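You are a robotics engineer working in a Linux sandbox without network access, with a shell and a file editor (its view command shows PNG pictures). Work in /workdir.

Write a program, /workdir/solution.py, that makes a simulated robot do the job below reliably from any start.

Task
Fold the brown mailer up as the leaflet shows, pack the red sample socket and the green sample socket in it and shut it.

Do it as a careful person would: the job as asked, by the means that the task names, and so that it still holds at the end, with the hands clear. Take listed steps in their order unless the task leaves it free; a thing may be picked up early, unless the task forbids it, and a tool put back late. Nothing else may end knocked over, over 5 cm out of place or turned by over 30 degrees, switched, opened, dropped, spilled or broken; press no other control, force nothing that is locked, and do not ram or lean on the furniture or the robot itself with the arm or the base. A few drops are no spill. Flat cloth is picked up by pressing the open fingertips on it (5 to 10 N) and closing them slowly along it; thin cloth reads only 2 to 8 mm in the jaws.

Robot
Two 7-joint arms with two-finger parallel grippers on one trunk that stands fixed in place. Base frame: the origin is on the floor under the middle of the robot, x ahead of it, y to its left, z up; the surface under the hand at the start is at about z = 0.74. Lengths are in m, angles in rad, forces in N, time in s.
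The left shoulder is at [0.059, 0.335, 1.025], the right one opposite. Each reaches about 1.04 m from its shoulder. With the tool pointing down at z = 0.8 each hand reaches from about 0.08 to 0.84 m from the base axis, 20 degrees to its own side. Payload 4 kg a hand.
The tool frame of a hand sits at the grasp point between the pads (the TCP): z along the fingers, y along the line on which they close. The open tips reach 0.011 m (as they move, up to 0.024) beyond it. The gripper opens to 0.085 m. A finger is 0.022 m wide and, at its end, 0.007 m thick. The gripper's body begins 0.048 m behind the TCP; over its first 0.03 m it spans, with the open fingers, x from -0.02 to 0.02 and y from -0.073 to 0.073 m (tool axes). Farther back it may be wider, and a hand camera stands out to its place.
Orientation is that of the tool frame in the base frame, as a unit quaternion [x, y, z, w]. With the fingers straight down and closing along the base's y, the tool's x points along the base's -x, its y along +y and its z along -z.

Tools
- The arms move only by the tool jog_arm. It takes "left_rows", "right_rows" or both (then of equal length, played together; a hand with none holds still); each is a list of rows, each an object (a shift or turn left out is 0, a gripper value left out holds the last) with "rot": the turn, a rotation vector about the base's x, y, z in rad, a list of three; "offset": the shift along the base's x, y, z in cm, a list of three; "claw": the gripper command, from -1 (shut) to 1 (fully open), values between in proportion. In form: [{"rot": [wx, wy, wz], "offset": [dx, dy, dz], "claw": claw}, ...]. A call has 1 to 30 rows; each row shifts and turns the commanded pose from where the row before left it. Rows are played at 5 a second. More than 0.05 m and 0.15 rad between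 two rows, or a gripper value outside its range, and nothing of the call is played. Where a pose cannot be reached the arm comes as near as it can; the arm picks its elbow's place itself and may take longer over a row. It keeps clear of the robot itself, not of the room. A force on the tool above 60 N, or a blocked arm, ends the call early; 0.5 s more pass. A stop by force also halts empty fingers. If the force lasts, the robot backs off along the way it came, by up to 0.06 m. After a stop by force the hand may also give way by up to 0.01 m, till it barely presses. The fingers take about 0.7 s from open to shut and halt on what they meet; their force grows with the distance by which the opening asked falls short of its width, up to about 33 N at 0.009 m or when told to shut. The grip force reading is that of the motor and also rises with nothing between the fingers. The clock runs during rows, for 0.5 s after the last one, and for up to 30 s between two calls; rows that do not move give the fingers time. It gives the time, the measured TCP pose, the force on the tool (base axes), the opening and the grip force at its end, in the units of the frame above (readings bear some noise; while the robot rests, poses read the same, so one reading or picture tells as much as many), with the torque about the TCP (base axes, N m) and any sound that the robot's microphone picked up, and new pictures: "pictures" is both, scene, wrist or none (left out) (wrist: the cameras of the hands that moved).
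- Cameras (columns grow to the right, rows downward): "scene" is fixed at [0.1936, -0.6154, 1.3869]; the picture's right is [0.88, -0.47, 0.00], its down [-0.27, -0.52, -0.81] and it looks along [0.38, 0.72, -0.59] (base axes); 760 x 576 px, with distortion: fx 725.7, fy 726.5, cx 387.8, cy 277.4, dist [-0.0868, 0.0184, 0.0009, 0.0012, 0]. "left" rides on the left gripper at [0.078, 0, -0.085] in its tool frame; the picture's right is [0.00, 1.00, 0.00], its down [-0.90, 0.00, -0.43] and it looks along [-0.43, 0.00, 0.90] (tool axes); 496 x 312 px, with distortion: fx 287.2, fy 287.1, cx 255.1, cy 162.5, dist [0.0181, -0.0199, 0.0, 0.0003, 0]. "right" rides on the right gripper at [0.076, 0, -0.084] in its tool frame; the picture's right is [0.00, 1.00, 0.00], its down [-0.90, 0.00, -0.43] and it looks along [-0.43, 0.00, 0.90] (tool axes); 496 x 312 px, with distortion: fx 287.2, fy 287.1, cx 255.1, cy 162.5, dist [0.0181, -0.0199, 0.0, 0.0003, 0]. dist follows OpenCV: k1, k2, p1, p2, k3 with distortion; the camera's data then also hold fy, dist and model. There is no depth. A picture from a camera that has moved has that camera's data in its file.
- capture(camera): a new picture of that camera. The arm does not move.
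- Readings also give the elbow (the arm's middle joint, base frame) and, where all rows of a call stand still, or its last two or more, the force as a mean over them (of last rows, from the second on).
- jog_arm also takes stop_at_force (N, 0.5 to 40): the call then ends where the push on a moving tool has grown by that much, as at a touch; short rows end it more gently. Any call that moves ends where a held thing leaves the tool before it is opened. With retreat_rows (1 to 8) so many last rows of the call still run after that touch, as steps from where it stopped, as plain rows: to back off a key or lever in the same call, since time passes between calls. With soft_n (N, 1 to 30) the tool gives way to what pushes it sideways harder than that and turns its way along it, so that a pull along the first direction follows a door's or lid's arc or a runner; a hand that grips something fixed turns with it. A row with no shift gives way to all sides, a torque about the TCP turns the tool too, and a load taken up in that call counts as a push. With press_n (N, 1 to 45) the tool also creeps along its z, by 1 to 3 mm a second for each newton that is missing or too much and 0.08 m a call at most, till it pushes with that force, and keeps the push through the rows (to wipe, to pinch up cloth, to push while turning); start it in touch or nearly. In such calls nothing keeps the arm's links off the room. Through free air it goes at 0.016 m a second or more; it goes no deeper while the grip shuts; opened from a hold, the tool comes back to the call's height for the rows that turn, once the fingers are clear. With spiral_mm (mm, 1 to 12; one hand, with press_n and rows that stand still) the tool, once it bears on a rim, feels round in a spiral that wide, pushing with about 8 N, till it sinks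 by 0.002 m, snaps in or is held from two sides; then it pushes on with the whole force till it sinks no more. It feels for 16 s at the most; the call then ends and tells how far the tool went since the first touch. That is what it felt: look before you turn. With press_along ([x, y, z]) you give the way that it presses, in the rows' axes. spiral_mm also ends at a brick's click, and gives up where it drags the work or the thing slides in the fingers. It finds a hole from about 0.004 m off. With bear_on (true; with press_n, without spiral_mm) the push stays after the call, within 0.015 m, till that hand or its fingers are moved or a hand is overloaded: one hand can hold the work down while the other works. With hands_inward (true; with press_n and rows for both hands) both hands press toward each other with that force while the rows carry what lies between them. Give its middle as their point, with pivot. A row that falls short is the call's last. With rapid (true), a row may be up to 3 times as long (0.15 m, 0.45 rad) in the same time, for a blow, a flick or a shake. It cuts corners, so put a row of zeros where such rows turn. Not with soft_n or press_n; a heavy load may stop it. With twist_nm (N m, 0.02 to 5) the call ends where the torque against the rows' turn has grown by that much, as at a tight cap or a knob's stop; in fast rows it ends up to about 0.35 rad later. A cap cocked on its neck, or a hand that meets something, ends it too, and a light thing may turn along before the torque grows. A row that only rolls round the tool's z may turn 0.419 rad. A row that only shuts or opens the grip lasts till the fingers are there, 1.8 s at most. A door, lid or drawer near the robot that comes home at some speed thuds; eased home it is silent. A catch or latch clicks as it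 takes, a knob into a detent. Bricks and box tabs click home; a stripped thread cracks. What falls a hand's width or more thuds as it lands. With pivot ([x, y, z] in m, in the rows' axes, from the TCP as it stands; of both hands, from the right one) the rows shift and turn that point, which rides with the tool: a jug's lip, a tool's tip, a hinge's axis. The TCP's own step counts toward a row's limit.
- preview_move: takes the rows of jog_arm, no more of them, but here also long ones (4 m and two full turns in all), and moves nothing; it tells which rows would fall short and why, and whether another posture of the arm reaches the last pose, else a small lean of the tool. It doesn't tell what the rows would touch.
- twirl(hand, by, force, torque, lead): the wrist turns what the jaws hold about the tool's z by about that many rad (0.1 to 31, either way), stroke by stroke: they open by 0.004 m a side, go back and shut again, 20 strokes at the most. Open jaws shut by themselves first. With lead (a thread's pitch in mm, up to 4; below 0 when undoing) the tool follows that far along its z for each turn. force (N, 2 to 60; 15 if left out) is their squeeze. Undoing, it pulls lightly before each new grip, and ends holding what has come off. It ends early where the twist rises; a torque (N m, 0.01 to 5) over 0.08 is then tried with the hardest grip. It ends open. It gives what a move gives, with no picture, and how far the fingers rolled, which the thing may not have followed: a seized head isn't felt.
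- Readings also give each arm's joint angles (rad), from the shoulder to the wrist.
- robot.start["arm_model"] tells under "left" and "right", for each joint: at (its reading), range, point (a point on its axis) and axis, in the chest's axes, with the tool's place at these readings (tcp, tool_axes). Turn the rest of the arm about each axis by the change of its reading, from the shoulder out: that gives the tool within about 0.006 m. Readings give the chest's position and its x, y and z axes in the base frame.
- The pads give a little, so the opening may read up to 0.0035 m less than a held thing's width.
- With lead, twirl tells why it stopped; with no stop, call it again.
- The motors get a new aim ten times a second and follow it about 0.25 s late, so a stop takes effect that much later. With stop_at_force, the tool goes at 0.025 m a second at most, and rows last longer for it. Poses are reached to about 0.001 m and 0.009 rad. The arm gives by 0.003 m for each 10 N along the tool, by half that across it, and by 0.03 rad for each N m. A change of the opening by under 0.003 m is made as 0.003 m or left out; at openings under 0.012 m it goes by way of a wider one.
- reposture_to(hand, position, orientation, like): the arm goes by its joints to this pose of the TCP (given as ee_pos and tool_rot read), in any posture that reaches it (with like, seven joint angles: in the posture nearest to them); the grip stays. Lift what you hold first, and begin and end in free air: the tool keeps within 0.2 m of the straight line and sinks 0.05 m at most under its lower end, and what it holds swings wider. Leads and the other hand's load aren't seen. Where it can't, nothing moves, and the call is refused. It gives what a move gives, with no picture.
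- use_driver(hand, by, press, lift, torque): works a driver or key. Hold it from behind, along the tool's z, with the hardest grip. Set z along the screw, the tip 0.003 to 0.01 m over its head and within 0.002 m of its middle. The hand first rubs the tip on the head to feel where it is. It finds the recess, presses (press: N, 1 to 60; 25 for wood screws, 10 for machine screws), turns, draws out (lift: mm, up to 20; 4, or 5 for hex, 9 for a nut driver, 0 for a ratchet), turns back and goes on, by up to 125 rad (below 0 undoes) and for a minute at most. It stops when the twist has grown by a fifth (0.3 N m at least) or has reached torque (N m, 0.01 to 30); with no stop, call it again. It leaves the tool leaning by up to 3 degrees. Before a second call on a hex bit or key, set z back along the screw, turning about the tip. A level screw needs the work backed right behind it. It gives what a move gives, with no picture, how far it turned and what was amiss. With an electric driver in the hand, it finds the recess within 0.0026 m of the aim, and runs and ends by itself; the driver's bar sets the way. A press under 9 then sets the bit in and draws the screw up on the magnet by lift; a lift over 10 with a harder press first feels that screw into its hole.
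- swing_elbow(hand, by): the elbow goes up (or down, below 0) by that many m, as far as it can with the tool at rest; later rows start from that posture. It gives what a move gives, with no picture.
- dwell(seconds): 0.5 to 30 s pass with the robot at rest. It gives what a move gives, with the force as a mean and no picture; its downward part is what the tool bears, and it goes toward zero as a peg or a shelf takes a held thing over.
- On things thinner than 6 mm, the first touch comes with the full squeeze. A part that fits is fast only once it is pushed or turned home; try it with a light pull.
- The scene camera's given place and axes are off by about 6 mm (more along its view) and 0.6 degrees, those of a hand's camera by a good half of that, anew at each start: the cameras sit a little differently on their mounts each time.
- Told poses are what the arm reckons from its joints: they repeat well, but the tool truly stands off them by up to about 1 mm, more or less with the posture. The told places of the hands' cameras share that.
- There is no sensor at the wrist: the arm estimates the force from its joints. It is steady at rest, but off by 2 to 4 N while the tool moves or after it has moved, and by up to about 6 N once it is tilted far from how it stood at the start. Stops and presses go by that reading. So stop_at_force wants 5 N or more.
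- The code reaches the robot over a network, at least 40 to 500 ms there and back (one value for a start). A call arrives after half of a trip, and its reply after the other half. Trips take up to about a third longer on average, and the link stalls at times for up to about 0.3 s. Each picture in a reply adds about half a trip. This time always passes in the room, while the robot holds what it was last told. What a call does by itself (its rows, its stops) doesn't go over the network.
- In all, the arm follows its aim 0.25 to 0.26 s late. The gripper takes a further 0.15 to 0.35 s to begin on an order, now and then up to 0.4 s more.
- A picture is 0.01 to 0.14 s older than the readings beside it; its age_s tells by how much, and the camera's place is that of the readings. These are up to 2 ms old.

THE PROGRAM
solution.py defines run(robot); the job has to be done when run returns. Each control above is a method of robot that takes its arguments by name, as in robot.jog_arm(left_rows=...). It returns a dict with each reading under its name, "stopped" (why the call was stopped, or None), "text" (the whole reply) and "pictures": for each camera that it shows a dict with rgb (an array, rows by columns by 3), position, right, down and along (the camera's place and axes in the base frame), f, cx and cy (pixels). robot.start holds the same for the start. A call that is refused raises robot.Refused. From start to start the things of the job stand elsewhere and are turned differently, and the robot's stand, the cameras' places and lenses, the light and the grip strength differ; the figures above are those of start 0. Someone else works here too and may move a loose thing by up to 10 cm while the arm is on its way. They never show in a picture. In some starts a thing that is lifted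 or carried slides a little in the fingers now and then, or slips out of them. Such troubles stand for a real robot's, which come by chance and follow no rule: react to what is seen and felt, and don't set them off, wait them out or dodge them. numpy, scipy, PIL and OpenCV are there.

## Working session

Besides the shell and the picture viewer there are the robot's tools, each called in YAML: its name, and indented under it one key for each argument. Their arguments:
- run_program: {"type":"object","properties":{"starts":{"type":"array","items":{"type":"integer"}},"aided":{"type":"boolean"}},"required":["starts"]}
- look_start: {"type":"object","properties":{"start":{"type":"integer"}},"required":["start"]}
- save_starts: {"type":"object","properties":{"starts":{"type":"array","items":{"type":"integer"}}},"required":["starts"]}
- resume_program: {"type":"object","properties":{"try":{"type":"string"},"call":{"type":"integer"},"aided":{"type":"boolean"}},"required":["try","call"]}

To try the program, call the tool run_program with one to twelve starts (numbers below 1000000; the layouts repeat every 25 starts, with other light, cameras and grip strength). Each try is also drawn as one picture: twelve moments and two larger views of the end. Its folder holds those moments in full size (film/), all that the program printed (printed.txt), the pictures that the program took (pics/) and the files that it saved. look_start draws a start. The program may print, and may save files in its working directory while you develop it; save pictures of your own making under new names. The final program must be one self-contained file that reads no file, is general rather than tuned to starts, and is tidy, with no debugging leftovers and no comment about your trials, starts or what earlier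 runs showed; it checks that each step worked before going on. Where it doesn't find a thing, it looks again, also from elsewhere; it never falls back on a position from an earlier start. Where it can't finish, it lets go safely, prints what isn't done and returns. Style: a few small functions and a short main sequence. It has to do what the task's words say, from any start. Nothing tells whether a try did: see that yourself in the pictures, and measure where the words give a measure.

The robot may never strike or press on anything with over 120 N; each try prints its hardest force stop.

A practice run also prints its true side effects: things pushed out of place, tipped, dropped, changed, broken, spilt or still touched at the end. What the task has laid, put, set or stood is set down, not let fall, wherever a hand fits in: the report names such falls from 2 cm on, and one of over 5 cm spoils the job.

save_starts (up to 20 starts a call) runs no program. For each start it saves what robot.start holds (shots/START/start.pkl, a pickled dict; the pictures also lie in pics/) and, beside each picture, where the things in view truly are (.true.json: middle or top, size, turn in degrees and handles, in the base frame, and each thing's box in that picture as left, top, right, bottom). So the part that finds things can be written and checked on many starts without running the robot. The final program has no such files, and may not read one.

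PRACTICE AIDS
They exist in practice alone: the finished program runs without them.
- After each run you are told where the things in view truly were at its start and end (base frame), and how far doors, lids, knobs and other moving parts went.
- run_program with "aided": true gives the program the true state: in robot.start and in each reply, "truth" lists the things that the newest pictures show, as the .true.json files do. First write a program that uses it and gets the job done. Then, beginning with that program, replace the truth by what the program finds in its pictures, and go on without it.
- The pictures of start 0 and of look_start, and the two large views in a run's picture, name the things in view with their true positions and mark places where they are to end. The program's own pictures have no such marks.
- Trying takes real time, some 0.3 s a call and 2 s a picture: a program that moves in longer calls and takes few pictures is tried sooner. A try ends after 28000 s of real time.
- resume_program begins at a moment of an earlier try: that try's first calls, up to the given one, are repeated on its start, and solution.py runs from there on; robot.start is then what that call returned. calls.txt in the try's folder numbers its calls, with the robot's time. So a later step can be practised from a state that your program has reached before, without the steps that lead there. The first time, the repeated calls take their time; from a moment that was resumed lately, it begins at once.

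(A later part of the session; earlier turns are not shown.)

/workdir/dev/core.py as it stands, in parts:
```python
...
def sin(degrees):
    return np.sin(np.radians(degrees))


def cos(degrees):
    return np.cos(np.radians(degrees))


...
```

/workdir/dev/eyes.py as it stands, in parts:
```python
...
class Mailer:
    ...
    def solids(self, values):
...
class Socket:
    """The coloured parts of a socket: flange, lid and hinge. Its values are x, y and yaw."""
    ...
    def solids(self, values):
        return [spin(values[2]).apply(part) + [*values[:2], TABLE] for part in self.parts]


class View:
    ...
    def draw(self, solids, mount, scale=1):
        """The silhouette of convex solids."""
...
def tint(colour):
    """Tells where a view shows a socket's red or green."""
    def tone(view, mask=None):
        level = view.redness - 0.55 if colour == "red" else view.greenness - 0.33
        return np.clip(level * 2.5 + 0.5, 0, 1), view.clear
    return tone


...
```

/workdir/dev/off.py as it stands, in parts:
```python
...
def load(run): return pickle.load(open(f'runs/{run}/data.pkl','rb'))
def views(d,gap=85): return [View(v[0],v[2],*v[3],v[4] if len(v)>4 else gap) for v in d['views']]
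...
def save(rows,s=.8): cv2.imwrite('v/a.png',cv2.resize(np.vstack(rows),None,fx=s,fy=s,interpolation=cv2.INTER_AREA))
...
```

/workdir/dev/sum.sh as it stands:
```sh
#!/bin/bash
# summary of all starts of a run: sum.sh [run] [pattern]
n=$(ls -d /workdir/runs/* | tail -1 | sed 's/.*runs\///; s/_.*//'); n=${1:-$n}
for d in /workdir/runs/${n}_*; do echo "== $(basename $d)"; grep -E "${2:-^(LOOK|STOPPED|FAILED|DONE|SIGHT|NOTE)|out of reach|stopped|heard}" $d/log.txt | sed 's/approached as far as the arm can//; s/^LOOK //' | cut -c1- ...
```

run_program:
  starts: [101,103,110,118,119,121,124,127]
  aided: true

```text
start 101: the program ran to its end; ended at 155 s after 118 calls; force stops 0; side effects: none; picture: runs/038_start101/film.png
truly, at the start (base frame, m): brown mailer middle [0.349, 0.032, 0.741], turned -97.0 degrees; red sample socket middle [0.615, 0.235, 0.768], turned -149.0 degrees; brown mailer inside top [0.353, 0.031, 0.743], turned -97.0 degrees; green sample socket middle [0.591, -0.215, 0.768], turned -58.0 degrees; socket lid middle [0.595, -0.213, 0.794], turned to -0.0 degrees (shut 0.0, open 115.0); socket lid middle [0.618, 0.231, 0.794], turned to -0.0 degrees (shut 0.0, open 115.0); brown mailer right lid wing middle [0.51, -0.096, 0.741], turned to 0.0 degrees (shut 90.0, open 0.0); brown mailer left lid wing middle [0.536, 0.118, 0.741], turned to 0.0 degrees (shut 90.0, open 0.0); brown mailer left back ear middle [0.449, 0.135, 0.741], turned to 0.0 degrees (shut 90.0, open 0.0); brown mailer right back ear middle [0.422, -0.092, 0.741], turned to 0.0 degrees (shut 90.0, open 0.0); caged glass middle [0.463, -0.345, 0.794], turned 0.0 degrees; brown mailer left wall top middle [0.369, 0.196, 0.741], turned to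 0.0 degrees (shut 90.0, open 0.0); brown mailer left inner wall middle [0.373, 0.233, 0.741], turned to 0.0 degrees (shut 90.0, open 0.0); brown mailer left outer wall middle [0.364, 0.159, 0.741], turned to -0.0 degrees (shut 90.0, open 0.0); brown mailer lid middle [0.523, 0.011, 0.741], turned to -0.0 degrees (shut 90.0, open 0.0); brown mailer tuck flap middle [0.606, 0.001, 0.741], turned to -0.0 degrees (shut 90.0, open 0.0)
truly, at the end (base frame, m): brown mailer middle [0.349, 0.032, 0.741], turned -97.0 degrees; red sample socket middle [0.355, 0.069, 0.771], turned 83.0 degrees; brown mailer inside top [0.353, 0.031, 0.743], turned -97.0 degrees; green sample socket middle [0.591, -0.215, 0.768], turned -58.0 degrees; socket lid middle [0.351, 0.069, 0.797], turned to -0.0 degrees (shut 0.0, open 115.0); brown mailer right wall top middle [0.329, -0.133, 0.741], turned to -0.0 degrees (shut 90.0, open 0.0); brown mailer left wall top middle [0.369, 0.196, 0.742], turned to -0.0 degrees (shut 90.0, open 0.0); brown mailer right outer wall middle [0.334, -0.095, 0.741], turned to 0.0 degrees (shut 90.0, open 0.0); brown mailer left outer wall middle [0.364, 0.159, 0.742], turned to 0.0 degrees (shut 90.0, open 0.0); brown mailer right inner wall middle [0.325, -0.17, 0.741], turned to -0.0 degrees (shut 90.0, open 0.0); brown mailer left inner wall middle [0.373, 0.233, 0.742], turned to -0.0 degrees (shut 90.0, open 0.0); brown mailer right front ear middle [0.249, -0.071, 0.742], turned to 0.0 degrees (shut 90.0, open 0.0); brown mailer left front ear middle [0.276, 0.155, 0.742], turned to 0.0 degrees (shut 90.0, open 0.0); brown mailer right back ear middle [0.422, -0.092, 0.741], turned to -0.0 degrees (shut 90.0, open 0.0); brown mailer left back ear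 middle [0.449, 0.135, 0.742], turned to 0.0 degrees (shut 90.0, open 0.0); brown mailer front wall middle [0.261, 0.042, 0.742], turned to 0.0 degrees (shut 90.0, open 0.0)
truly, parts that move: socket lid turns from 0 (shut) to 115 (open) degrees: -0 at the start, -0 to -0 on the way, -0 at the end; socket lid turns from 0 (shut) to 115 (open) degrees: -0 at the start, -0 to -0 on the way, -0 at the end; brown mailer right lid wing turns from 90 (shut) to 0 (open) degrees: 0 at the start, 0 to 0 on the way, -0 at the end; brown mailer left lid wing turns from 90 (shut) to 0 (open) degrees: 0 at the start, 0 to 0 on the way, 0 at the end; brown mailer left back ear turns from 90 (shut) to 0 (open) degrees: 0 at the start, 0 to 0 on the way, 0 at the end; brown mailer right back ear turns from 90 (shut) to 0 (open) degrees: 0 at the start, 0 to 0 on the way, -0 at the end; brown mailer left wall top turns from 90 (shut) to 0 (open) degrees: 0 at the start, 0 to 0 on the way, -0 at the end; brown mailer left inner wall turns from 90 (shut) to 0 (open) degrees: 0 at the start, 0 to 0 on the way, -0 at the end
A step broke off: the fingers did not get round the green socket
A step broke off: the fingers did not get round the green socket
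A step broke off: the fingers did not get round the green socket

start 103: the program ran to its end; ended at 100 s after 51 calls; force stops 0; side effects: none; picture: runs/038_start103/film.png
truly, at the start (base frame, m): brown mailer middle [0.367, 0.206, 0.741], turned -68.0 degrees; red sample socket middle [0.581, 0.404, 0.768], turned 105.0 degrees; brown mailer inside top [0.371, 0.207, 0.743], turned -68.0 degrees; green sample socket middle [0.469, -0.099, 0.768], turned -55.0 degrees; socket lid middle [0.577, 0.403, 0.794], turned to -0.0 degrees (shut 0.0, open 115.0); socket lid middle [0.473, -0.097, 0.794], turned to -0.0 degrees (shut 0.0, open 115.0); brown mailer right inner wall middle [0.444, 0.018, 0.741], turned to -0.0 degrees (shut 90.0, open 0.0); brown mailer right wall top middle [0.43, 0.052, 0.741], turned to -0.0 degrees (shut 90.0, open 0.0); brown mailer right front ear middle [0.33, 0.067, 0.741], turned to -0.0 degrees (shut 90.0, open 0.0); brown mailer right outer wall middle [0.416, 0.087, 0.741], turned to 0.0 degrees (shut 90.0, open 0.0); yellow plug middle [0.394, 0.492, 0.746], turned 90.0 degrees; brown mailer left lid wing middle [0.488, 0.372, 0.741], turned to 0.0 degrees (shut 90.0, open 0.0); green plug middle [0.342, 0.492, 0.746], turned 90.0 degrees; brown mailer right back ear middle [0.491, 0.134, 0.741], turned to 0.0 degrees (shut 90.0, open 0.0); brown mailer left back ear middle [0.404, 0.344, 0.741], turned to 0.0 degrees (shut 90.0, open 0.0); brown mailer front wall middle [0.285, 0.172, 0.741], turned to 0.0 degrees (shut 90.0, open 0.0)
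truly, at the end (base frame, m): brown mailer middle [0.367, 0.206, 0.741], turned -68.0 degrees; red sample socket middle [0.581, 0.404, 0.768], turned 105.0 degrees; brown mailer inside top [0.371, 0.207, 0.743], turned -68.0 degrees; green sample socket middle [0.469, -0.099, 0.768], turned -55.0 degrees; socket lid middle [0.577, 0.403, 0.794], turned to -0.0 degrees (shut 0.0, open 115.0); brown mailer right wall top middle [0.43, 0.052, 0.741], turned to -0.0 degrees (shut 90.0, open 0.0); brown mailer right outer wall middle [0.416, 0.087, 0.741], turned to 0.0 degrees (shut 90.0, open 0.0); brown mailer right inner wall middle [0.444, 0.018, 0.741], turned to -0.0 degrees (shut 90.0, open 0.0); socket lid middle [0.473, -0.097, 0.794], turned to -0.0 degrees (shut 0.0, open 115.0); brown mailer right front ear middle [0.33, 0.067, 0.741], turned to -0.0 degrees (shut 90.0, open 0.0); brown mailer right back ear middle [0.491, 0.134, 0.741], turned to 0.0 degrees (shut 90.0, open 0.0); brown mailer left lid wing middle [0.488, 0.372, 0.741], turned to 0.0 degrees (shut 90.0, open 0.0); brown mailer front wall middle [0.285, 0.172, 0.741], turned to 0.0 degrees (shut 90.0, open 0.0); brown mailer tuck flap middle [0.606, 0.304, 0.741], turned to -0.0 degrees (shut 90.0, open 0.0); brown mailer back wall middle [0.449, 0.24, 0.741], turned to -0.0 degrees (shut 90.0, open 0.0); brown mailer right lid wing middle [0.57, 0.173, 0.741], turned to 0.0 degrees (shut 90.0, open 0.0)
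truly, parts that move: socket lid turns from 0 (shut) to 115 (open) degrees: -0 at the start, -0 to -0 on the way, -0 at the end; socket lid turns from 0 (shut) to 115 (open) degrees: -0 at the start, -0 to -0 on the way, -0 at the end; brown mailer right inner wall turns from 90 (shut) to 0 (open) degrees: -0 at the start, -0 to -0 on the way, -0 at the end; brown mailer right wall top turns from 90 (shut) to 0 (open) degrees: -0 at the start, -0 to -0 on the way, -0 at the end; brown mailer right front ear turns from 90 (shut) to 0 (open) degrees: -0 at the start, -0 to -0 on the way, -0 at the end; brown mailer right outer wall turns from 90 (shut) to 0 (open) degrees: 0 at the start, 0 to 0 on the way, 0 at the end; brown mailer left lid wing turns from 90 (shut) to 0 (open) degrees: 0 at the start, 0 to 0 on the way, 0 at the end; brown mailer right back ear turns from 90 (shut) to 0 (open) degrees: 0 at the start, 0 to 0 on the way, 0 at the end
A step broke off: the fingers did not get round the red socket
A step broke off: a hand cannot reach its place

start 110: the program ran to its end; ended at 141 s after 63 calls; force stops 0; side effects: none; picture: runs/038_start110/film.png
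truly, at the start (base frame, m): brown mailer middle [0.467, -0.087, 0.741], turned -88.0 degrees; red sample socket middle [0.593, 0.155, 0.768], turned -105.0 degrees; brown mailer inside top [0.471, -0.087, 0.743], turned -88.0 degrees; green sample socket middle [0.74, -0.304, 0.768], turned -26.0 degrees; caged glass middle [0.513, -0.445, 0.794], turned 0.0 degrees; socket lid middle [0.742, -0.301, 0.794], turned to -0.0 degrees (shut 0.0, open 115.0); brown mailer right inner wall middle [0.473, -0.29, 0.741], turned to 0.0 degrees (shut 90.0, open 0.0); brown mailer right wall top middle [0.472, -0.253, 0.741], turned to 0.0 degrees (shut 90.0, open 0.0); socket lid middle [0.597, 0.154, 0.794], turned to -0.0 degrees (shut 0.0, open 115.0); lantern leaflet middle [0.777, -0.61, 0.873], turned -90.0 degrees; brown mailer left wall top middle [0.463, 0.079, 0.741], turned to 0.0 degrees (shut 90.0, open 0.0); brown mailer left outer wall middle [0.464, 0.041, 0.741], turned to -0.0 degrees (shut 90.0, open 0.0); brown mailer left inner wall middle [0.462, 0.116, 0.741], turned to 0.0 degrees (shut 90.0, open 0.0); brown mailer right back ear middle [0.557, -0.198, 0.741], turned to 0.0 degrees (shut 90.0, open 0.0); brown mailer right outer wall middle [0.471, -0.215, 0.741], turned to -0.0 degrees (shut 90.0, open 0.0); brown mailer left front ear middle [0.377, 0.025, 0.741], turned to -0.0 degrees (shut 90.0, open 0.0)
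truly, at the end (base frame, m): brown mailer middle [0.467, -0.087, 0.741], turned -88.0 degrees; red sample socket middle [0.466, -0.05, 0.771], turned 92.0 degrees; green sample socket middle [0.471, -0.121, 0.771], turned 86.0 degrees; socket lid middle [0.467, -0.121, 0.797], turned to -0.0 degrees (shut 0.0, open 115.0); socket lid middle [0.462, -0.05, 0.797], turned to -0.0 degrees (shut 0.0, open 115.0); brown mailer right wall top middle [0.472, -0.253, 0.742], turned to -0.0 degrees (shut 90.0, open 0.0); brown mailer right outer wall middle [0.471, -0.215, 0.742], turned to 0.0 degrees (shut 90.0, open 0.0); brown mailer left wall top middle [0.463, 0.079, 0.742], turned to -0.0 degrees (shut 90.0, open 0.0); brown mailer left outer wall middle [0.464, 0.041, 0.742], turned to 0.0 degrees (shut 90.0, open 0.0); brown mailer right inner wall middle [0.473, -0.29, 0.742], turned to -0.0 degrees (shut 90.0, open 0.0); brown mailer left inner wall middle [0.462, 0.116, 0.742], turned to -0.0 degrees (shut 90.0, open 0.0); brown mailer right front ear middle [0.383, -0.203, 0.742], turned to 0.0 degrees (shut 90.0, open 0.0); brown mailer left front ear middle [0.377, 0.025, 0.742], turned to 0.0 degrees (shut 90.0, open 0.0); brown mailer right back ear middle [0.557, -0.198, 0.742], turned to 0.0 degrees (shut 90.0, open 0.0); brown mailer left back ear middle [0.551, 0.029, 0.742], turned to 0.0 degrees (shut 90.0, open 0.0); caged glass middle [0.513, -0.445, 0.794], turned 0.0 degrees
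truly, parts that move: socket lid turns from 0 (shut) to 115 (open) degrees: -0 at the start, -0 to -0 on the way, -0 at the end; brown mailer right inner wall turns from 90 (shut) to 0 (open) degrees: 0 at the start, 0 to 0 on the way, -0 at the end; brown mailer right wall top turns from 90 (shut) to 0 (open) degrees: 0 at the start, 0 to 0 on the way, -0 at the end; socket lid turns from 0 (shut) to 115 (open) degrees: -0 at the start, -0 to -0 on the way, -0 at the end; brown mailer left wall top turns from 90 (shut) to 0 (open) degrees: 0 at the start, 0 to 0 on the way, -0 at the end; brown mailer left outer wall turns from 90 (shut) to 0 (open) degrees: -0 at the start, -0 to -0 on the way, 0 at the end; brown mailer left inner wall turns from 90 (shut) to 0 (open) degrees: 0 at the start, 0 to 0 on the way, -0 at the end; brown mailer right back ear turns from 90 (shut) to 0 (open) degrees: 0 at the start, 0 to 0 on the way, 0 at the end

start 118: the program ran to its end; ended at 160 s after 81 calls; force stops 0; side effects: none; picture: runs/038_start118/film.png
truly, at the start (base frame, m): brown mailer middle [0.303, 0.088, 0.741], turned -101.0 degrees; red sample socket middle [0.468, 0.349, 0.768], turned 77.0 degrees; brown mailer inside top [0.307, 0.087, 0.743], turned -101.0 degrees; green sample socket middle [0.575, -0.112, 0.768], turned -12.0 degrees; socket lid middle [0.464, 0.35, 0.794], turned to -0.0 degrees (shut 0.0, open 115.0); caged glass middle [0.413, -0.245, 0.794], turned 0.0 degrees; lantern leaflet middle [0.677, -0.41, 0.873], turned -90.0 degrees; socket lid middle [0.576, -0.108, 0.794], turned to -0.0 degrees (shut 0.0, open 115.0); brown mailer left lid wing middle [0.496, 0.159, 0.741], turned to 0.0 degrees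 (shut 90.0, open 0.0); brown mailer left inner wall middle [0.343, 0.287, 0.741], turned to 0.0 degrees (shut 90.0, open 0.0); yellow plug middle [0.394, 0.492, 0.746], turned 90.0 degrees; brown mailer left back ear middle [0.411, 0.182, 0.741], turned to 0.0 degrees (shut 90.0, open 0.0); brown mailer left wall top middle [0.336, 0.251, 0.741], turned to 0.0 degrees (shut 90.0, open 0.0); green plug middle [0.342, 0.492, 0.746], turned 90.0 degrees; scrap tray middle [0.378, -0.58, 0.757], turned -90.0 degrees; brown mailer left outer wall middle [0.328, 0.213, 0.741], turned to -0.0 degrees (shut 90.0, open 0.0)
truly, at the end (base frame, m): brown mailer middle [0.303, 0.088, 0.741], turned -101.0 degrees; red sample socket middle [0.314, 0.124, 0.771], turned 78.0 degrees; green sample socket middle [0.294, 0.052, 0.771], turned 78.0 degrees; socket lid middle [0.31, 0.125, 0.797], turned to -0.0 degrees (shut 0.0, open 115.0); socket lid middle [0.29, 0.053, 0.797], turned to -0.0 degrees (shut 0.0, open 115.0); brown mailer left wall top middle [0.336, 0.251, 0.742], turned to -0.0 degrees (shut 90.0, open 0.0); brown mailer left outer wall middle [0.328, 0.213, 0.742], turned to 0.0 degrees (shut 90.0, open 0.0); brown mailer right wall top middle [0.27, -0.075, 0.742], turned to -0.0 degrees (shut 90.0, open 0.0); brown mailer right outer wall middle [0.277, -0.037, 0.742], turned to 0.0 degrees (shut 90.0, open 0.0); brown mailer left inner wall middle [0.343, 0.287, 0.742], turned to -0.0 degrees (shut 90.0, open 0.0); brown mailer right inner wall middle [0.263, -0.111, 0.742], turned to -0.0 degrees (shut 90.0, open 0.0); brown mailer left front ear middle [0.24, 0.217, 0.742], turned to 0.0 degrees (shut 90.0, open 0.0); brown mailer right front ear middle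 [0.195, -0.006, 0.742], turned to 0.0 degrees (shut 90.0, open 0.0); brown mailer left back ear middle [0.411, 0.182, 0.742], turned to 0.0 degrees (shut 90.0, open 0.0); brown mailer right back ear middle [0.366, -0.041, 0.742], turned to 0.0 degrees (shut 90.0, open 0.0); thumb nut middle [0.263, -0.225, 0.747], turned -90.0 degrees
truly, parts that move: socket lid turns from 0 (shut) to 115 (open) degrees: -0 at the start, -0 to -0 on the way, -0 at the end; socket lid turns from 0 (shut) to 115 (open) degrees: -0 at the start, -0 to -0 on the way, -0 at the end; brown mailer left lid wing turns from 90 (shut) to 0 (open) degrees: 0 at the start, 0 to 0 on the way, 0 at the end; brown mailer left inner wall turns from 90 (shut) to 0 (open) degrees: 0 at the start, 0 to 0 on the way, -0 at the end; brown mailer left back ear turns from 90 (shut) to 0 (open) degrees: 0 at the start, 0 to 0 on the way, 0 at the end; brown mailer left wall top turns from 90 (shut) to 0 (open) degrees: 0 at the start, 0 to 0 on the way, -0 at the end; brown mailer left outer wall turns from 90 (shut) to 0 (open) degrees: -0 at the start, -0 to -0 on the way, 0 at the end; brown mailer back wall turns from 90 (shut) to 0 (open) degrees: -0 at the start, -0 to -0 on the way, 0 at the end

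start 119: the program ran to its end; ended at 109 s after 62 calls; force stops 0; side effects: none; picture: runs/038_start119/film.png
truly, at the start (base frame, m): brown mailer middle [0.415, 0.022, 0.741], turned -86.0 degrees; red sample socket middle [0.652, 0.168, 0.768], turned 165.0 degrees; brown mailer inside top [0.419, 0.022, 0.743], turned -86.0 degrees; green sample socket middle [0.539, -0.296, 0.768], turned 4.0 degrees; socket lid middle [0.539, -0.292, 0.794], turned to -0.0 degrees (shut 0.0, open 115.0); socket lid middle [0.651, 0.164, 0.794], turned to -0.0 degrees (shut 0.0, open 115.0); brown mailer left back ear middle [0.494, 0.141, 0.741], turned to 0.0 degrees (shut 90.0, open 0.0); brown mailer left inner wall middle [0.402, 0.224, 0.741], turned to 0.0 degrees (shut 90.0, open 0.0); caged glass middle [0.513, -0.395, 0.794], turned 0.0 degrees; brown mailer left wall top middle [0.404, 0.187, 0.741], turned to 0.0 degrees (shut 90.0, open 0.0); yellow plug middle [0.494, 0.342, 0.746], turned 90.0 degrees; brown mailer left outer wall middle [0.407, 0.15, 0.741], turned to -0.0 degrees (shut 90.0, open 0.0); brown mailer left lid wing middle [0.583, 0.14, 0.741], turned to 0.0 degrees (shut 90.0, open 0.0); green plug middle [0.442, 0.342, 0.746], turned 90.0 degrees; brown mailer right inner wall middle [0.428, -0.181, 0.741], turned to 0.0 degrees (shut 90.0, open 0.0); red plug middle [0.39, 0.342, 0.746], turned 90.0 degrees
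truly, at the end (base frame, m): brown mailer middle [0.415, 0.022, 0.741], turned -86.0 degrees; red sample socket middle [0.413, 0.059, 0.771], turned 93.0 degrees; green sample socket middle [0.419, -0.015, 0.771], turned 93.0 degrees; socket lid middle [0.415, -0.015, 0.797], turned to -0.0 degrees (shut 0.0, open 115.0); socket lid middle [0.409, 0.059, 0.797], turned to -0.0 degrees (shut 0.0, open 115.0); brown mailer right wall top middle [0.426, -0.144, 0.742], turned to -0.0 degrees (shut 90.0, open 0.0); brown mailer right outer wall middle [0.423, -0.106, 0.742], turned to 0.0 degrees (shut 90.0, open 0.0); brown mailer left wall top middle [0.404, 0.187, 0.742], turned to -0.0 degrees (shut 90.0, open 0.0); brown mailer left outer wall middle [0.407, 0.15, 0.742], turned to 0.0 degrees (shut 90.0, open 0.0); brown mailer right inner wall middle [0.428, -0.181, 0.742], turned to -0.0 degrees (shut 90.0, open 0.0); brown mailer left inner wall middle [0.402, 0.224, 0.742], turned to -0.0 degrees (shut 90.0, open 0.0); brown mailer right front ear middle [0.335, -0.097, 0.742], turned to 0.0 degrees (shut 90.0, open 0.0); brown mailer left front ear middle [0.321, 0.13, 0.742], turned to 0.0 degrees (shut 90.0, open 0.0); brown mailer right back ear middle [0.509, -0.086, 0.742], turned to 0.0 degrees (shut 90.0, open 0.0); brown mailer left back ear middle [0.494, 0.141, 0.742], turned to 0.0 degrees (shut 90.0, open 0.0); red plug middle [0.39, 0.342, 0.746], turned 90.0 degrees
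truly, parts that move: socket lid turns from 0 (shut) to 115 (open) degrees: -0 at the start, -0 to -0 on the way, -0 at the end; socket lid turns from 0 (shut) to 115 (open) degrees: -0 at the start, -0 to -0 on the way, -0 at the end; brown mailer left back ear turns from 90 (shut) to 0 (open) degrees: 0 at the start, 0 to 0 on the way, 0 at the end; brown mailer left inner wall turns from 90 (shut) to 0 (open) degrees: 0 at the start, 0 to 0 on the way, -0 at the end; brown mailer left wall top turns from 90 (shut) to 0 (open) degrees: 0 at the start, 0 to 0 on the way, -0 at the end; brown mailer left outer wall turns from 90 (shut) to 0 (open) degrees: -0 at the start, -0 to -0 on the way, 0 at the end; brown mailer left lid wing turns from 90 (shut) to 0 (open) degrees: 0 at the start, 0 to 0 on the way, 0 at the end; brown mailer right inner wall turns from 90 (shut) to 0 (open) degrees: 0 at the start, 0 to 0 on the way, -0 at the end

start 121: the program ran to its end; ended at 131 s after 61 calls; force stops 0; side effects: none; picture: runs/038_start121/film.png
truly, at the start (base frame, m): brown mailer middle [0.488, -0.019, 0.741], turned -76.0 degrees; red sample socket middle [0.749, 0.281, 0.768], turned 14.0 degrees; brown mailer inside top [0.492, -0.018, 0.743], turned -76.0 degrees; green sample socket middle [0.67, -0.219, 0.768], turned -78.0 degrees; caged glass middle [0.563, -0.345, 0.794], turned 0.0 degrees; socket lid middle [0.674, -0.218, 0.794], turned to -0.0 degrees (shut 0.0, open 115.0); brown mailer right inner wall middle [0.536, -0.216, 0.741], turned to 0.0 degrees (shut 90.0, open 0.0); brown mailer right wall top middle [0.527, -0.18, 0.741], turned to 0.0 degrees (shut 90.0, open 0.0); brown mailer right outer wall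 middle [0.518, -0.143, 0.741], turned to -0.0 degrees (shut 90.0, open 0.0); thumb nut middle [0.413, -0.325, 0.747], turned -90.0 degrees; brown mailer right front ear middle [0.43, -0.15, 0.741], turned to -0.0 degrees (shut 90.0, open 0.0); thumb nut middle [0.413, -0.385, 0.747], turned -90.0 degrees; brown mailer right back ear middle [0.6, -0.109, 0.741], turned to 0.0 degrees (shut 90.0, open 0.0); new bulb middle [0.413, -0.485, 0.781], turned -90.0 degrees; brown mailer right lid wing middle [0.684, -0.082, 0.741], turned to 0.0 degrees (shut 90.0, open 0.0); brown mailer front wall middle [0.402, -0.04, 0.741], turned to 0.0 degrees (shut 90.0, open 0.0)
truly, at the end (base frame, m): brown mailer middle [0.488, -0.019, 0.741], turned -76.0 degrees; red sample socket middle [0.473, 0.013, 0.771], turned -76.0 degrees; brown mailer inside top [0.492, -0.018, 0.743], turned -76.0 degrees; green sample socket middle [0.49, -0.056, 0.771], turned -76.0 degrees; socket lid middle [0.494, -0.055, 0.797], turned to -0.0 degrees (shut 0.0, open 115.0); socket lid middle [0.477, 0.014, 0.797], turned to -0.0 degrees (shut 0.0, open 115.0); brown mailer right wall top middle [0.527, -0.18, 0.742], turned to -0.0 degrees (shut 90.0, open 0.0); brown mailer right outer wall middle [0.518, -0.143, 0.742], turned to 0.0 degrees (shut 90.0, open 0.0); brown mailer left wall top middle [0.448, 0.142, 0.742], turned to -0.0 degrees (shut 90.0, open 0.0); brown mailer left outer wall middle [0.457, 0.105, 0.741], turned to 0.0 degrees (shut 90.0, open 0.0); brown mailer right inner wall middle [0.536, -0.216, 0.742], turned to -0.0 degrees (shut 90.0, open 0.0); brown mailer left inner wall middle [0.439, 0.178, 0.742], turned to -0.0 degrees (shut 90.0, open 0.0); brown mailer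 right front ear middle [0.43, -0.15, 0.742], turned to 0.0 degrees (shut 90.0, open 0.0); brown mailer left front ear middle [0.376, 0.071, 0.742], turned to 0.0 degrees (shut 90.0, open 0.0); brown mailer right back ear middle [0.6, -0.109, 0.742], turned to 0.0 degrees (shut 90.0, open 0.0); brown mailer left back ear middle [0.545, 0.112, 0.742], turned to 0.0 degrees (shut 90.0, open 0.0)
truly, parts that move: socket lid turns from 0 (shut) to 115 (open) degrees: -0 at the start, -0 to -0 on the way, -0 at the end; brown mailer right inner wall turns from 90 (shut) to 0 (open) degrees: 0 at the start, 0 to 0 on the way, -0 at the end; brown mailer right wall top turns from 90 (shut) to 0 (open) degrees: 0 at the start, 0 to 0 on the way, -0 at the end; brown mailer right outer wall turns from 90 (shut) to 0 (open) degrees: -0 at the start, -0 to -0 on the way, 0 at the end; brown mailer right front ear turns from 90 (shut) to 0 (open) degrees: -0 at the start, -0 to -0 on the way, 0 at the end; brown mailer right back ear turns from 90 (shut) to 0 (open) degrees: 0 at the start, 0 to 0 on the way, 0 at the end; brown mailer right lid wing turns from 90 (shut) to 0 (open) degrees: 0 at the start, 0 to 0 on the way, 0 at the end; brown mailer front wall turns from 90 (shut) to 0 (open) degrees: 0 at the start, 0 to 0 on the way, 0 at the end

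start 124: the program ran to its end; ended at 114 s after 68 calls; force stops 0; side effects: none; picture: runs/038_start124/film.png
truly, at the start (base frame, m): brown mailer middle [0.41, 0.03, 0.741], turned -66.0 degrees; red sample socket middle [0.681, 0.275, 0.768], turned -104.0 degrees; brown mailer inside top [0.413, 0.031, 0.743], turned -66.0 degrees; green sample socket middle [0.634, -0.188, 0.768], turned 23.0 degrees; brown mailer left lid wing middle [0.525, 0.2, 0.741], turned to 0.0 degrees (shut 90.0, open 0.0); caged glass middle [0.513, -0.295, 0.794], turned 0.0 degrees; brown mailer left back ear middle [0.442, 0.169, 0.741], turned to 0.0 degrees (shut 90.0, open 0.0); socket lid middle [0.633, -0.184, 0.794], turned to -0.0 degrees (shut 0.0, open 115.0); socket lid middle [0.685, 0.274, 0.794], turned to -0.0 degrees (shut 0.0, open 115.0); brown mailer left wall top middle [0.341, 0.181, 0.741], turned to 0.0 degrees (shut 90.0, open 0.0); brown mailer left inner wall middle [0.326, 0.215, 0.741], turned to 0.0 degrees (shut 90.0, open 0.0); brown mailer left outer wall middle [0.357, 0.146, 0.741], turned to -0.0 degrees (shut 90.0, open 0.0); brown mailer right inner wall middle [0.494, -0.155, 0.741], turned to 0.0 degrees (shut 90.0, open 0.0); yellow plug middle [0.494, 0.442, 0.746], turned 90.0 degrees; green plug middle [0.442, 0.442, 0.746], turned 90.0 degrees; brown mailer lid middle [0.57, 0.102, 0.741], turned to -0.0 degrees (shut 90.0, open 0.0)
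truly, at the end (base frame, m): brown mailer middle [0.41, 0.03, 0.741], turned -66.0 degrees; red sample socket middle [0.4, 0.065, 0.771], turned 114.0 degrees; green sample socket middle [0.429, -0.003, 0.771], turned 114.0 degrees; socket lid middle [0.397, 0.063, 0.797], turned to -0.0 degrees (shut 0.0, open 115.0); socket lid middle [0.425, -0.004, 0.797], turned to -0.0 degrees (shut 0.0, open 115.0); brown mailer left wall top middle [0.341, 0.181, 0.742], turned to -0.0 degrees (shut 90.0, open 0.0); brown mailer right wall top middle [0.478, -0.122, 0.742], turned to -0.0 degrees (shut 90.0, open 0.0); brown mailer left outer wall middle [0.357, 0.146, 0.742], turned to 0.0 degrees (shut 90.0, open 0.0); brown mailer right outer wall middle [0.463, -0.087, 0.742], turned to 0.0 degrees (shut 90.0, open 0.0); brown mailer left inner wall middle [0.326, 0.215, 0.742], turned to -0.0 degrees (shut 90.0, open 0.0); brown mailer right inner wall middle [0.494, -0.155, 0.742], turned to -0.0 degrees (shut 90.0, open 0.0); brown mailer left front ear middle [0.283, 0.097, 0.742], turned to 0.0 degrees (shut 90.0, open 0.0); brown mailer right front ear middle [0.377, -0.11, 0.742], turned to 0.0 degrees (shut 90.0, open 0.0); brown mailer left back ear middle [0.442, 0.169, 0.742], turned to 0.0 degrees (shut 90.0, open 0.0); brown mailer right back ear middle [0.536, -0.038, 0.742], turned to 0.0 degrees (shut 90.0, open 0.0); caged glass middle [0.513, -0.295, 0.794], turned 0.0 degrees
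truly, parts that move: brown mailer left lid wing turns from 90 (shut) to 0 (open) degrees: 0 at the start, 0 to 0 on the way, 0 at the end; brown mailer left back ear turns from 90 (shut) to 0 (open) degrees: 0 at the start, 0 to 0 on the way, 0 at the end; socket lid turns from 0 (shut) to 115 (open) degrees: -0 at the start, -0 to -0 on the way, -0 at the end; socket lid turns from 0 (shut) to 115 (open) degrees: -0 at the start, -0 to -0 on the way, -0 at the end; brown mailer left wall top turns from 90 (shut) to 0 (open) degrees: 0 at the start, 0 to 0 on the way, -0 at the end; brown mailer left inner wall turns from 90 (shut) to 0 (open) degrees: 0 at the start, 0 to 0 on the way, -0 at the end; brown mailer left outer wall turns from 90 (shut) to 0 (open) degrees: -0 at the start, -0 to -0 on the way, 0 at the end; brown mailer right inner wall turns from 90 (shut) to 0 (open) degrees: 0 at the start, 0 to 0 on the way, -0 at the end

start 127: the program ran to its end; ended at 182 s after 121 calls; force stops 0; side effects: none; picture: runs/038_start127/film.png
truly, at the start (base frame, m): brown mailer middle [0.396, 0.013, 0.741], turned -101.0 degrees; red sample socket middle [0.65, 0.269, 0.768], turned -33.0 degrees; brown mailer inside top [0.4, 0.013, 0.743], turned -101.0 degrees; green sample socket middle [0.564, -0.221, 0.768], turned 143.0 degrees; socket lid middle [0.561, -0.224, 0.794], turned to -0.0 degrees (shut 0.0, open 115.0); brown mailer right lid wing middle [0.548, -0.125, 0.741], turned to 0.0 degrees (shut 90.0, open 0.0); brown mailer right back ear middle [0.461, -0.115, 0.741], turned to 0.0 degrees (shut 90.0, open 0.0); socket lid middle [0.652, 0.272, 0.794], turned to -0.0 degrees (shut 0.0, open 115.0); brown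 mailer left inner wall middle [0.434, 0.213, 0.741], turned to 0.0 degrees (shut 90.0, open 0.0); caged glass middle [0.513, -0.345, 0.794], turned 0.0 degrees; brown mailer left wall top middle [0.427, 0.176, 0.741], turned to 0.0 degrees (shut 90.0, open 0.0); brown mailer lid middle [0.569, -0.019, 0.741], turned to -0.0 degrees (shut 90.0, open 0.0); brown mailer back wall middle [0.483, -0.003, 0.741], turned to -0.0 degrees (shut 90.0, open 0.0); brown mailer right outer wall middle [0.372, -0.112, 0.741], turned to -0.0 degrees (shut 90.0, open 0.0); yellow plug middle [0.494, 0.392, 0.746], turned 90.0 degrees; brown mailer right wall top middle [0.365, -0.149, 0.741], turned to 0.0 degrees (shut 90.0, open 0.0)
truly, at the end (base frame, m): brown mailer middle [0.396, 0.013, 0.741], turned -101.0 degrees; red sample socket middle [0.396, 0.05, 0.771], turned -101.0 degrees; brown mailer inside top [0.4, 0.013, 0.743], turned -101.0 degrees; green sample socket middle [0.564, -0.221, 0.768], turned 143.0 degrees; socket lid middle [0.4, 0.049, 0.797], turned to -0.0 degrees (shut 0.0, open 115.0); brown mailer right wall top middle [0.365, -0.149, 0.742], turned to -0.0 degrees (shut 90.0, open 0.0); brown mailer right outer wall middle [0.372, -0.112, 0.742], turned to 0.0 degrees (shut 90.0, open 0.0); brown mailer left wall top middle [0.427, 0.176, 0.742], turned to -0.0 degrees (shut 90.0, open 0.0); brown mailer left outer wall middle [0.42, 0.139, 0.742], turned to 0.0 degrees (shut 90.0, open 0.0); brown mailer right inner wall middle [0.358, -0.186, 0.742], turned to -0.0 degrees (shut 90.0, open 0.0); brown mailer left inner wall middle [0.434, 0.213, 0.742], turned to -0.0 degrees (shut 90.0, open 0.0); brown mailer right front ear middle [0.289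, -0.082, 0.742], turned to 0.0 degrees (shut 90.0, open 0.0); brown mailer left front ear middle [0.332, 0.142, 0.742], turned to 0.0 degrees (shut 90.0, open 0.0); brown mailer right back ear middle [0.461, -0.115, 0.742], turned to 0.0 degrees (shut 90.0, open 0.0); brown mailer left back ear middle [0.503, 0.109, 0.742], turned to 0.0 degrees (shut 90.0, open 0.0); socket lid middle [0.561, -0.224, 0.794], turned to -0.0 degrees (shut 0.0, open 115.0)
truly, parts that move: socket lid turns from 0 (shut) to 115 (open) degrees: -0 at the start, -0 to -0 on the way, -0 at the end; brown mailer right lid wing turns from 90 (shut) to 0 (open) degrees: 0 at the start, 0 to 0 on the way, -0 at the end; brown mailer right back ear turns from 90 (shut) to 0 (open) degrees: 0 at the start, 0 to 0 on the way, 0 at the end; socket lid turns from 0 (shut) to 115 (open) degrees: -0 at the start, -0 to -0 on the way, -0 at the end; brown mailer left inner wall turns from 90 (shut) to 0 (open) degrees: 0 at the start, 0 to 0 on the way, -0 at the end; brown mailer left wall top turns from 90 (shut) to 0 (open) degrees: 0 at the start, 0 to 0 on the way, -0 at the end; brown mailer lid turns from 90 (shut) to 0 (open) degrees: -0 at the start, -0 to -0 on the way, -0 at the end; brown mailer back wall turns from 90 (shut) to 0 (open) degrees: -0 at the start, -0 to -0 on the way, 0 at the end
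A step broke off: the fingers did not get round the green socket
A step broke off: the fingers did not get round the green socket
A step broke off: the fingers did not get round the green socket
```

```bash
cd /workdir; dev/sum.sh 038 '^(LOOK|STOPPED|FAILED|DONE|SIGHT|  find)|out of reach|stopped|heard' 110 | awk '/^==/{n=0} n++<24' | sed 's/^SIGHT //; s/  find/f/' | paste -sd'|' | sed 's/|==/\n==/g'
```

```text
== 038_start101|#12 flat (349,32,-7) e(0,0,-0.1)|f red 0 (619,230) e(0.2,0.7)|f green 0 (596,-217) e(-3.7,-4.4)|f red 0 (619,230) e(0.2,0.7)|f red 0 (619,230) e(0.2,0.7)|#14 red z202 (620,231) e(-0.2,2.4,0)|#16 red z127 (618,231) e(-1.3,0.4,-179)|#18 red z74 (618,231) e(-2.0,0.6,-180)|still True 0.01 (618,231) e(-2.0,0.6,-180)|#34 pack_socket red (349,32,-7) e(0,0,-0.2)|f red 0 (350,71) e(-1.4,-1.2)|f green 0 (595,-214) e(-2.4,-1.3)|f green 0 (595,-214) e(-2.4,-1.3)|#36 green z200 (597,-212) e(0.0,-0.5,-1)|#38 green z125 (595,-211) e(-1.5,1.1,179)|#40 green z72 None|#42 green z200 (595,-212) e(-1.2,0.4,179)|#44 green z125 (595,-212) e(-1.5,0.9,180)|#46 green z72 None|#48 green z200 (595,-212) e(-1.3,0.3,179)|#50 green z125 (595,-212) e(-1.6,0.9,179)|#52 green z72 None|#54 green z201 (595,-212) e(-1.1,0.4,179)
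== 038_start103|#14 flat (366,207,23) e(-1,1,0.8)|f red 0 (573,406) e(0.5,-4.5)|f green 0 (475,-91) e(3.1,3.3)|f red 0 (573,406) e(0.5,-4.5)|f red 0 (573,406) e(0.5,-4.5)|#16 red z201 (576,404) e(-1.4,-1.0,-180)|#18 red z125 (576,404) e(-1.5,-1.5,-180)|#20 red z72 (576,404) e(-1.7,-1.6,180)|#21 dle_sock t=52 l(270,101,54) F(-1,1,3) j35,161 M(1,-1,1|-1,0) stopped in row 2 (left hand): the force on th|#23 red z200 (576,404) e(-1.5,-1.0,-179)|#25 red z126 (576,404) e(-1.4,-1.2,-180)|#27 red z72 (576,404) e(-1.9,-1.2,-180)|#28 dle_sock t=61 l(270,100,54) F(-0,0,1) j35,159 M(1,-1,1|-1,0) stopped in row 2 (left hand): the force on th|#30 red z200 (576,404) e(-1.4,-1.4,180)|#32 red z125 (576,404) e(-1.5,-1.5,-180)|#34 red z72 (576,404) e(-2.0,-1.4,-180)|#35 dle_sock t=70 l(270,100,55) F(-1,1,2) j35,158 M(1,-1,1|-1,0) stopped in row 2 (left hand): the force on th|#37 red z200 (576,404) e(-1.5,-1.1,-179)|STOPPED pack_socket red the fingers did not get round the red socket|#45 pack_socket red (367,207,23) e(-0,1,0.8)|f red 0 (575,407) e(-1.3,-4.6)|f red 0 (575,407) e(-1.3,-4.6)|f red 0 (575,407) e(-1.3,-4.6)
== 038_start110|#13 flat (468,-85,2) e(1,2,-0.1)|f red 0 (595,157) e(-4.9,2.6)|f green 0 (742,-299) e(-1.2,0.5)|f red 0 (595,157) e(-4.9,2.6)|f red 0 (595,157) e(-4.9,2.6)|#15 red z201 (599,154) e(-0.5,0.9,-1)|#17 red z126 (596,156) e(-3.9,1.4,-179)|#19 red z73 (595,155) e(-4.8,0.2,-179)|still True 0.08 (595,155) e(-4.8,0.2,-179)|#35 pack_socket red (468,-85,2) e(1,2,-0.1)|f red 0 (461,-49) e(-0.9,-2.5)|f green 0 (742,-300) e(-1.7,0.2)|f green 0 (742,-300) e(-1.7,0.2)|#37 green z197 (744,-299) e(-0.3,-1.3,-0)|#39 green z122 (744,-300) e(-1.0,-2.0,-178)|#41 green z69 (748,-300) e(0.5,-5.5,104)|#43 green z123 (744,-299) e(-0.3,-1.4,-0)|#45 green z122 (744,-300) e(-1.5,-2.2,-180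)|#47 green z70 (748,-302) e(-1.4,-6.6,-169)|still True 0.20 (748,-302) e(-1.4,-6.6,-169)|#63 pack_socket green (468,-85,2) e(1,2,-0.1)|f green 0 (466,-118) e(-1.1,-2.6)|DONE t=140
== 038_start118|#13 flat (303,87,-12) e(-0,-1,-0.8)|f red 0 (467,339) e(-8.2,10.1)|f green 8 (573,-110) e(-5.3,2.2)|f red 0 (465,349) e(-3.5,0.5)|f red 0 (465,349) e(-3.5,0.5)|#27 red z201 (464,350) e(-2.1,0.5,179)|#29 red z126 (464,350) e(-2.5,-0.2,179)|#31 red z73 (464,350) e(-2.8,-0.3,179)|still True 0.01 (464,350) e(-2.8,-0.3,179)|#39 socket t=83 l(-0,37,29) F(-1,0,1) j48,69 o49.9 M(0,1,1|1,0) stopped in row 7 (left hand): the force on the|#47 pack_socket red (302,87,-12) e(-1,-1,-0.8)|f red 0 (308,124) e(-0.4,1.3)|f green 8 (573,-108) e(-3.1,2.7)|f green 0 (573,-108) e(-3.1,2.7)|#61 green z199 (576,-109) e(-3.1,-0.3,-1)|#63 green z125 (576,-110) e(-4.0,-0.7,180)|#65 green z72 (576,-110) e(-4.4,-0.6,180)|still True 0.05 (576,-110) e(-4.4,-0.6,180)|#73 socket t=148 r(-3,36,29) F(1,0,-0) j32,107 o49.9 M(0,1,1|1,0) stopped in row 7 (right hand): the force on |#81 pack_socket green (302,87,-12) e(-1,-1,-0.8)|f green 0 (287,51) e(-0.2,2.1)|DONE t=160
== 038_start119|#12 flat (414,23,3) e(-1,1,-1.0)|f red 0 (653,161) e(0.4,2.7)|f green 2 (535,-290) e(0.0,3.1)|f red 0 (653,161) e(0.4,2.7)|f red 0 (653,161) e(0.4,2.7)|#17 red z200 (652,164) e(-2.5,1.4,179)|#19 red z125 (651,166) e(-4.3,-0.0,180)|#21 red z73 (652,166) e(-4.8,0.2,180)|still True 0.00 (652,166) e(-4.8,0.2,180)|#37 pack_socket red (415,23,3) e(-0,1,-1.0)|f red 0 (409,62) e(-2.2,-3.3)|f green 2 (535,-289) e(0.4,3.4)|f green 0 (535,-289) e(0.4,3.4)|#42 green z200 (539,-288) e(1.1,-0.6,-180)|#44 green z125 (538,-291) e(-1.4,0.3,179)|#46 green z72 (538,-291) e(-1.8,0.6,179)|still True 0.01 (538,-291) e(-1.8,0.6,179)|#62 pack_socket green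 (415,23,3) e(-0,1,-1.0)|f green 0 (413,-14) e(-0.4,-1.3)|DONE t=108
== 038_start121|#13 flat (489,-19,14) e(1,-0,-0.3)|f red 0 (746,298) e(11.1,-1.4)|f green 0 (676,-216) e(-0.1,1.4)|f red 0 (746,298) e(11.1,-1.4)|f red 0 (746,298) e(11.1,-1.4)|#15 red z200 (750,287) e(-1.0,-2.6,-0)|#17 red z126 (748,289) e(1.3,-0.7,0)|#19 red z73 (749,223) e(1.4,-0.8,1)|#21 red z126 (749,222) e(1.1,-0.6,0)|#23 red z73 (749,223) e(1.6,-0.7,0)|still True 0.03 (749,223) e(1.6,-0.7,0)|#39 pack_socket red (489,-19,14) e(1,-0,-0.3)|f red 0 (480,15) e(0.5,0.3)|f green 0 (675,-215) e(-1.0,2.6)|f green 0 (675,-215) e(-1.0,2.6)|#41 green z200 (677,-218) e(0.8,-0.4,-1)|#43 green z125 (678,-218) e(1.1,-0.8,1)|#45 green z72 (678,-218) e(1.4,-0.8,0)|still True 0.02 (678,-218) e(1.4,-0.8,0)|#61 pack_socket green (489,-19,14) e(1,-0,-0.3)|f green 0 (496,-55) e(-0.2,-1.0)|DONE t=129
== 038_start124|#12 flat (410,29,24) e(-0,-1,0.0)|f red 8 (687,273) e(-0.6,-0.6)|f green 0 (634,-184) e(-3.3,-1.8)|f red 0 (687,273) e(-0.6,-0.6)|f red 0 (687,273) e(-0.6,-0.6)|#26 red z198 (687,275) e(-1.0,1.8,-1)|#28 red z123 (684,275) e(-3.6,0.6,179)|#30 red z71 (684,275) e(-3.8,1.2,180)|still True 0.04 (684,275) e(-3.8,1.2,180)|#46 pack_socket red (410,29,24) e(-0,-1,0.0)|f red 0 (395,64) e(-1.1,-1.0)|f green 0 (634,-185) e(-4.0,-1.4)|f green 0 (634,-185) e(-4.0,-1.4)|#48 green z201 (633,-183) e(-1.6,-0.7,1)|#50 green z127 (632,-184) e(-2.5,-0.0,177)|#52 green z74 (632,-185) e(-3.3,0.8,180)|still True 0.15 (632,-185) e(-3.3,0.8,180)|#68 pack_socket green (410,30,24) e(-0,-0,0.0)|f green 0 (426,-6) e(-2.3,1.0)|DONE t=114
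== 038_start127|#12 flat (397,14,-11) e(1,1,0.3)|f red 2 (653,274) e(-0.3,0.3)|f green 0 (561,-224) e(-2.2,-0.4)|f red 0 (653,274) e(-0.3,0.3)|f red 0 (653,274) e(-0.3,0.3)|#17 red z201 (655,273) e(-0.5,-2.0,0)|#19 red z127 (654,275) e(0.6,-0.7,0)|#21 red z73 (654,276) e(1.3,0.3,-0)|still True 0.04 (654,276) e(1.3,0.3,-0)|#37 pack_socket red (397,14,-11) e(1,1,0.3)|f red 0 (403,50) e(-0.1,1.1)|f green 0 (560,-227) e(0.7,0.2)|f green 0 (560,-227) e(0.7,0.2)|#39 green z200 (563,-225) e(-2.3,1.8,-0)|#41 green z125 (561,-226) e(-0.1,0.5,0)|#43 green z72 None|#45 green z200 (561,-226) e(-0.7,0.3,-0)|#47 green z126 (561,-226) e(-0.2,0.7,-0)|#49 green z72 None|#51 green z201 (561,-226) e(-0.7,0.4,-0)|#53 green z125 (561,-227) e(-0.1,0.9,0)|#55 green z72 None|#57 green z200 (561,-226) e(-0.6,0.2,0)
```

```bash
cd /workdir; cat > /tmp/p4.py <<'E'
exec(open('/workdir/dev/off.py').read())
rows=[]
for run,call in [('038_start101',40),('038_start127',43),('038_start110',41),('038_start103',20)]:
    d=[d for d in load(run) if d['call']==call][0]; v=views(d)[0]; c=d['tag'].split()[1]
    im=d['views'][0][2]['rgb'][:,:,::-1]; t=tint(c)(v)[0]
    rows.append(np.vstack([im,np.repeat((t*255).astype(np.uint8)[...,None],3,2)]))
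save([np.hstack(rows)],.8)
E
python3 /tmp/p4.py; grep -m2 "stopped in" runs/038_start103/log.txt | cut -c1-400
```

```text
#21 dle_sock t=52 l(270,101,54) F(-1,1,3) j35,161 M(1,-1,1|-1,0) stopped in row 2 (left hand): the force on the tool changed by as much as was asked; the commanded pose now lies on the row's line, as far along as the tool got
#28 dle_sock t=61 l(270,100,54) F(-0,0,1) j35,159 M(1,-1,1|-1,0) stopped in row 2 (left hand): the force on the tool changed by as much as was asked; the commanded pose now lies on the row's line, as far along as the tool got
```

View /workdir/v/a.png

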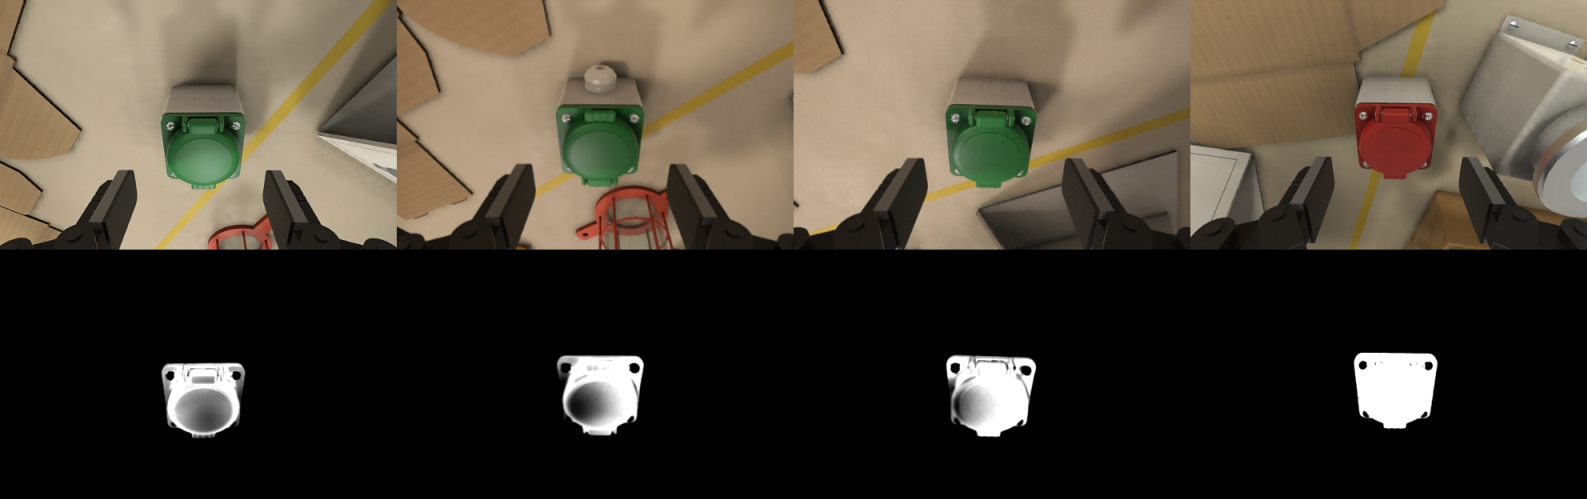

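```bash
cd /workdir; cat > /tmp/p5.py <<'E'
exec(open('/workdir/dev/off.py').read())
import glob
for run in sorted(glob.glob('runs/038_*')):
    D=load(run[5:]); M=D[0]['state'][3]; out={}
    for d in D:
        for c in('red','green'):
            t=d['angles'].get(c+' sample socket')
            if not t: continue
            w=np.r_[np.array(t['centre'][:2])*1000+5*np.array([cos(t['yaw']+90),sin(t['yaw']+90)]),t['yaw']+90]
            for v,raw in zip(views(d),d['views']):
                m=v.draw(Socket().solids(w),M[v.side])
                if (m&v.clear).sum()<600: continue
                rgb=cv2.undistort(np.ascontiguousarray(raw[2]['rgb']),v.lens,np.array(raw[2]['dist'],float))
                r,g,b=np.log(cv2.GaussianBlur(rgb.astype(np.float32),(0,0),.7)+2).transpose(2,0,1)
                f=r-g-.8*abs(g-b) if c=='red' else np.minimum(g-r,g-b+.3)
                k=int(np.sqrt(m.sum())/6)*2+1
                ins=(cv2.erode(m,np.ones((k,k)))>0)&v.clear; ring=(cv2.dilate(m,np.ones((3*k,3*k)))>cv2.dilate(m,np.ones((k+4,k+4))))&v.clear
                if ins.sum()<50: continue
                out.setdefault((c,v.side),[]).append([np.percentile(f[ins],8),np.median(f[ins]),np.percentile(f[ring],90),np.percentile(f[v.clear],70)])
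    print(run[9:],' | '.join(f"{c[0]}{s:+d} in {np.min(a,0)[0]:.2f} med {np.min(a,0)[1]:.2f} ring {np.max(a,0)[2]:.2f} ref {np.min(a,0)[3]:.2f}..{np.max(a,0)[3]:.2f}" for (c,s),a in out.items() if (c=='red')==(s>0)))
E
python3 /tmp/p5.py
```

```text
start101 r+1 in 0.66 med 0.78 ring -0.03 ref -0.07..-0.05 | g-1 in 0.31 med 0.41 ring -0.08 ref -0.09..-0.08
start103 r+1 in 0.93 med 0.98 ring -0.02 ref -0.06..-0.04 | g-1 in 0.58 med 0.74 ring -0.04 ref -0.05..-0.04
start110 r+1 in 0.71 med 0.88 ring 0.02 ref -0.02..-0.00 | g-1 in 0.31 med 0.52 ring -0.10 ref -0.13..-0.09
start118 r+1 in 0.41 med 0.64 ring -0.03 ref -0.07..-0.05 | g-1 in 0.48 med 0.69 ring -0.04 ref -0.09..-0.03
start119 r+1 in 0.77 med 0.96 ring 0.00 ref -0.04..-0.03 | g-1 in 0.38 med 0.52 ring -0.08 ref -0.10..-0.08
start121 g-1 in 0.37 med 0.49 ring -0.06 ref -0.10..-0.09 | r+1 in 0.83 med 1.01 ring 0.01 ref -0.02..-0.00
start124 g-1 in 0.20 med 0.30 ring -0.21 ref -0.23..-0.22 | r+1 in 0.52 med 0.64 ring -0.01 ref -0.05..-0.02
start127 g-1 in 0.22 med 0.49 ring -0.12 ref -0.14..-0.13 | r+1 in 0.83 med 1.00 ring 0.05 ref 0.02..0.04
```

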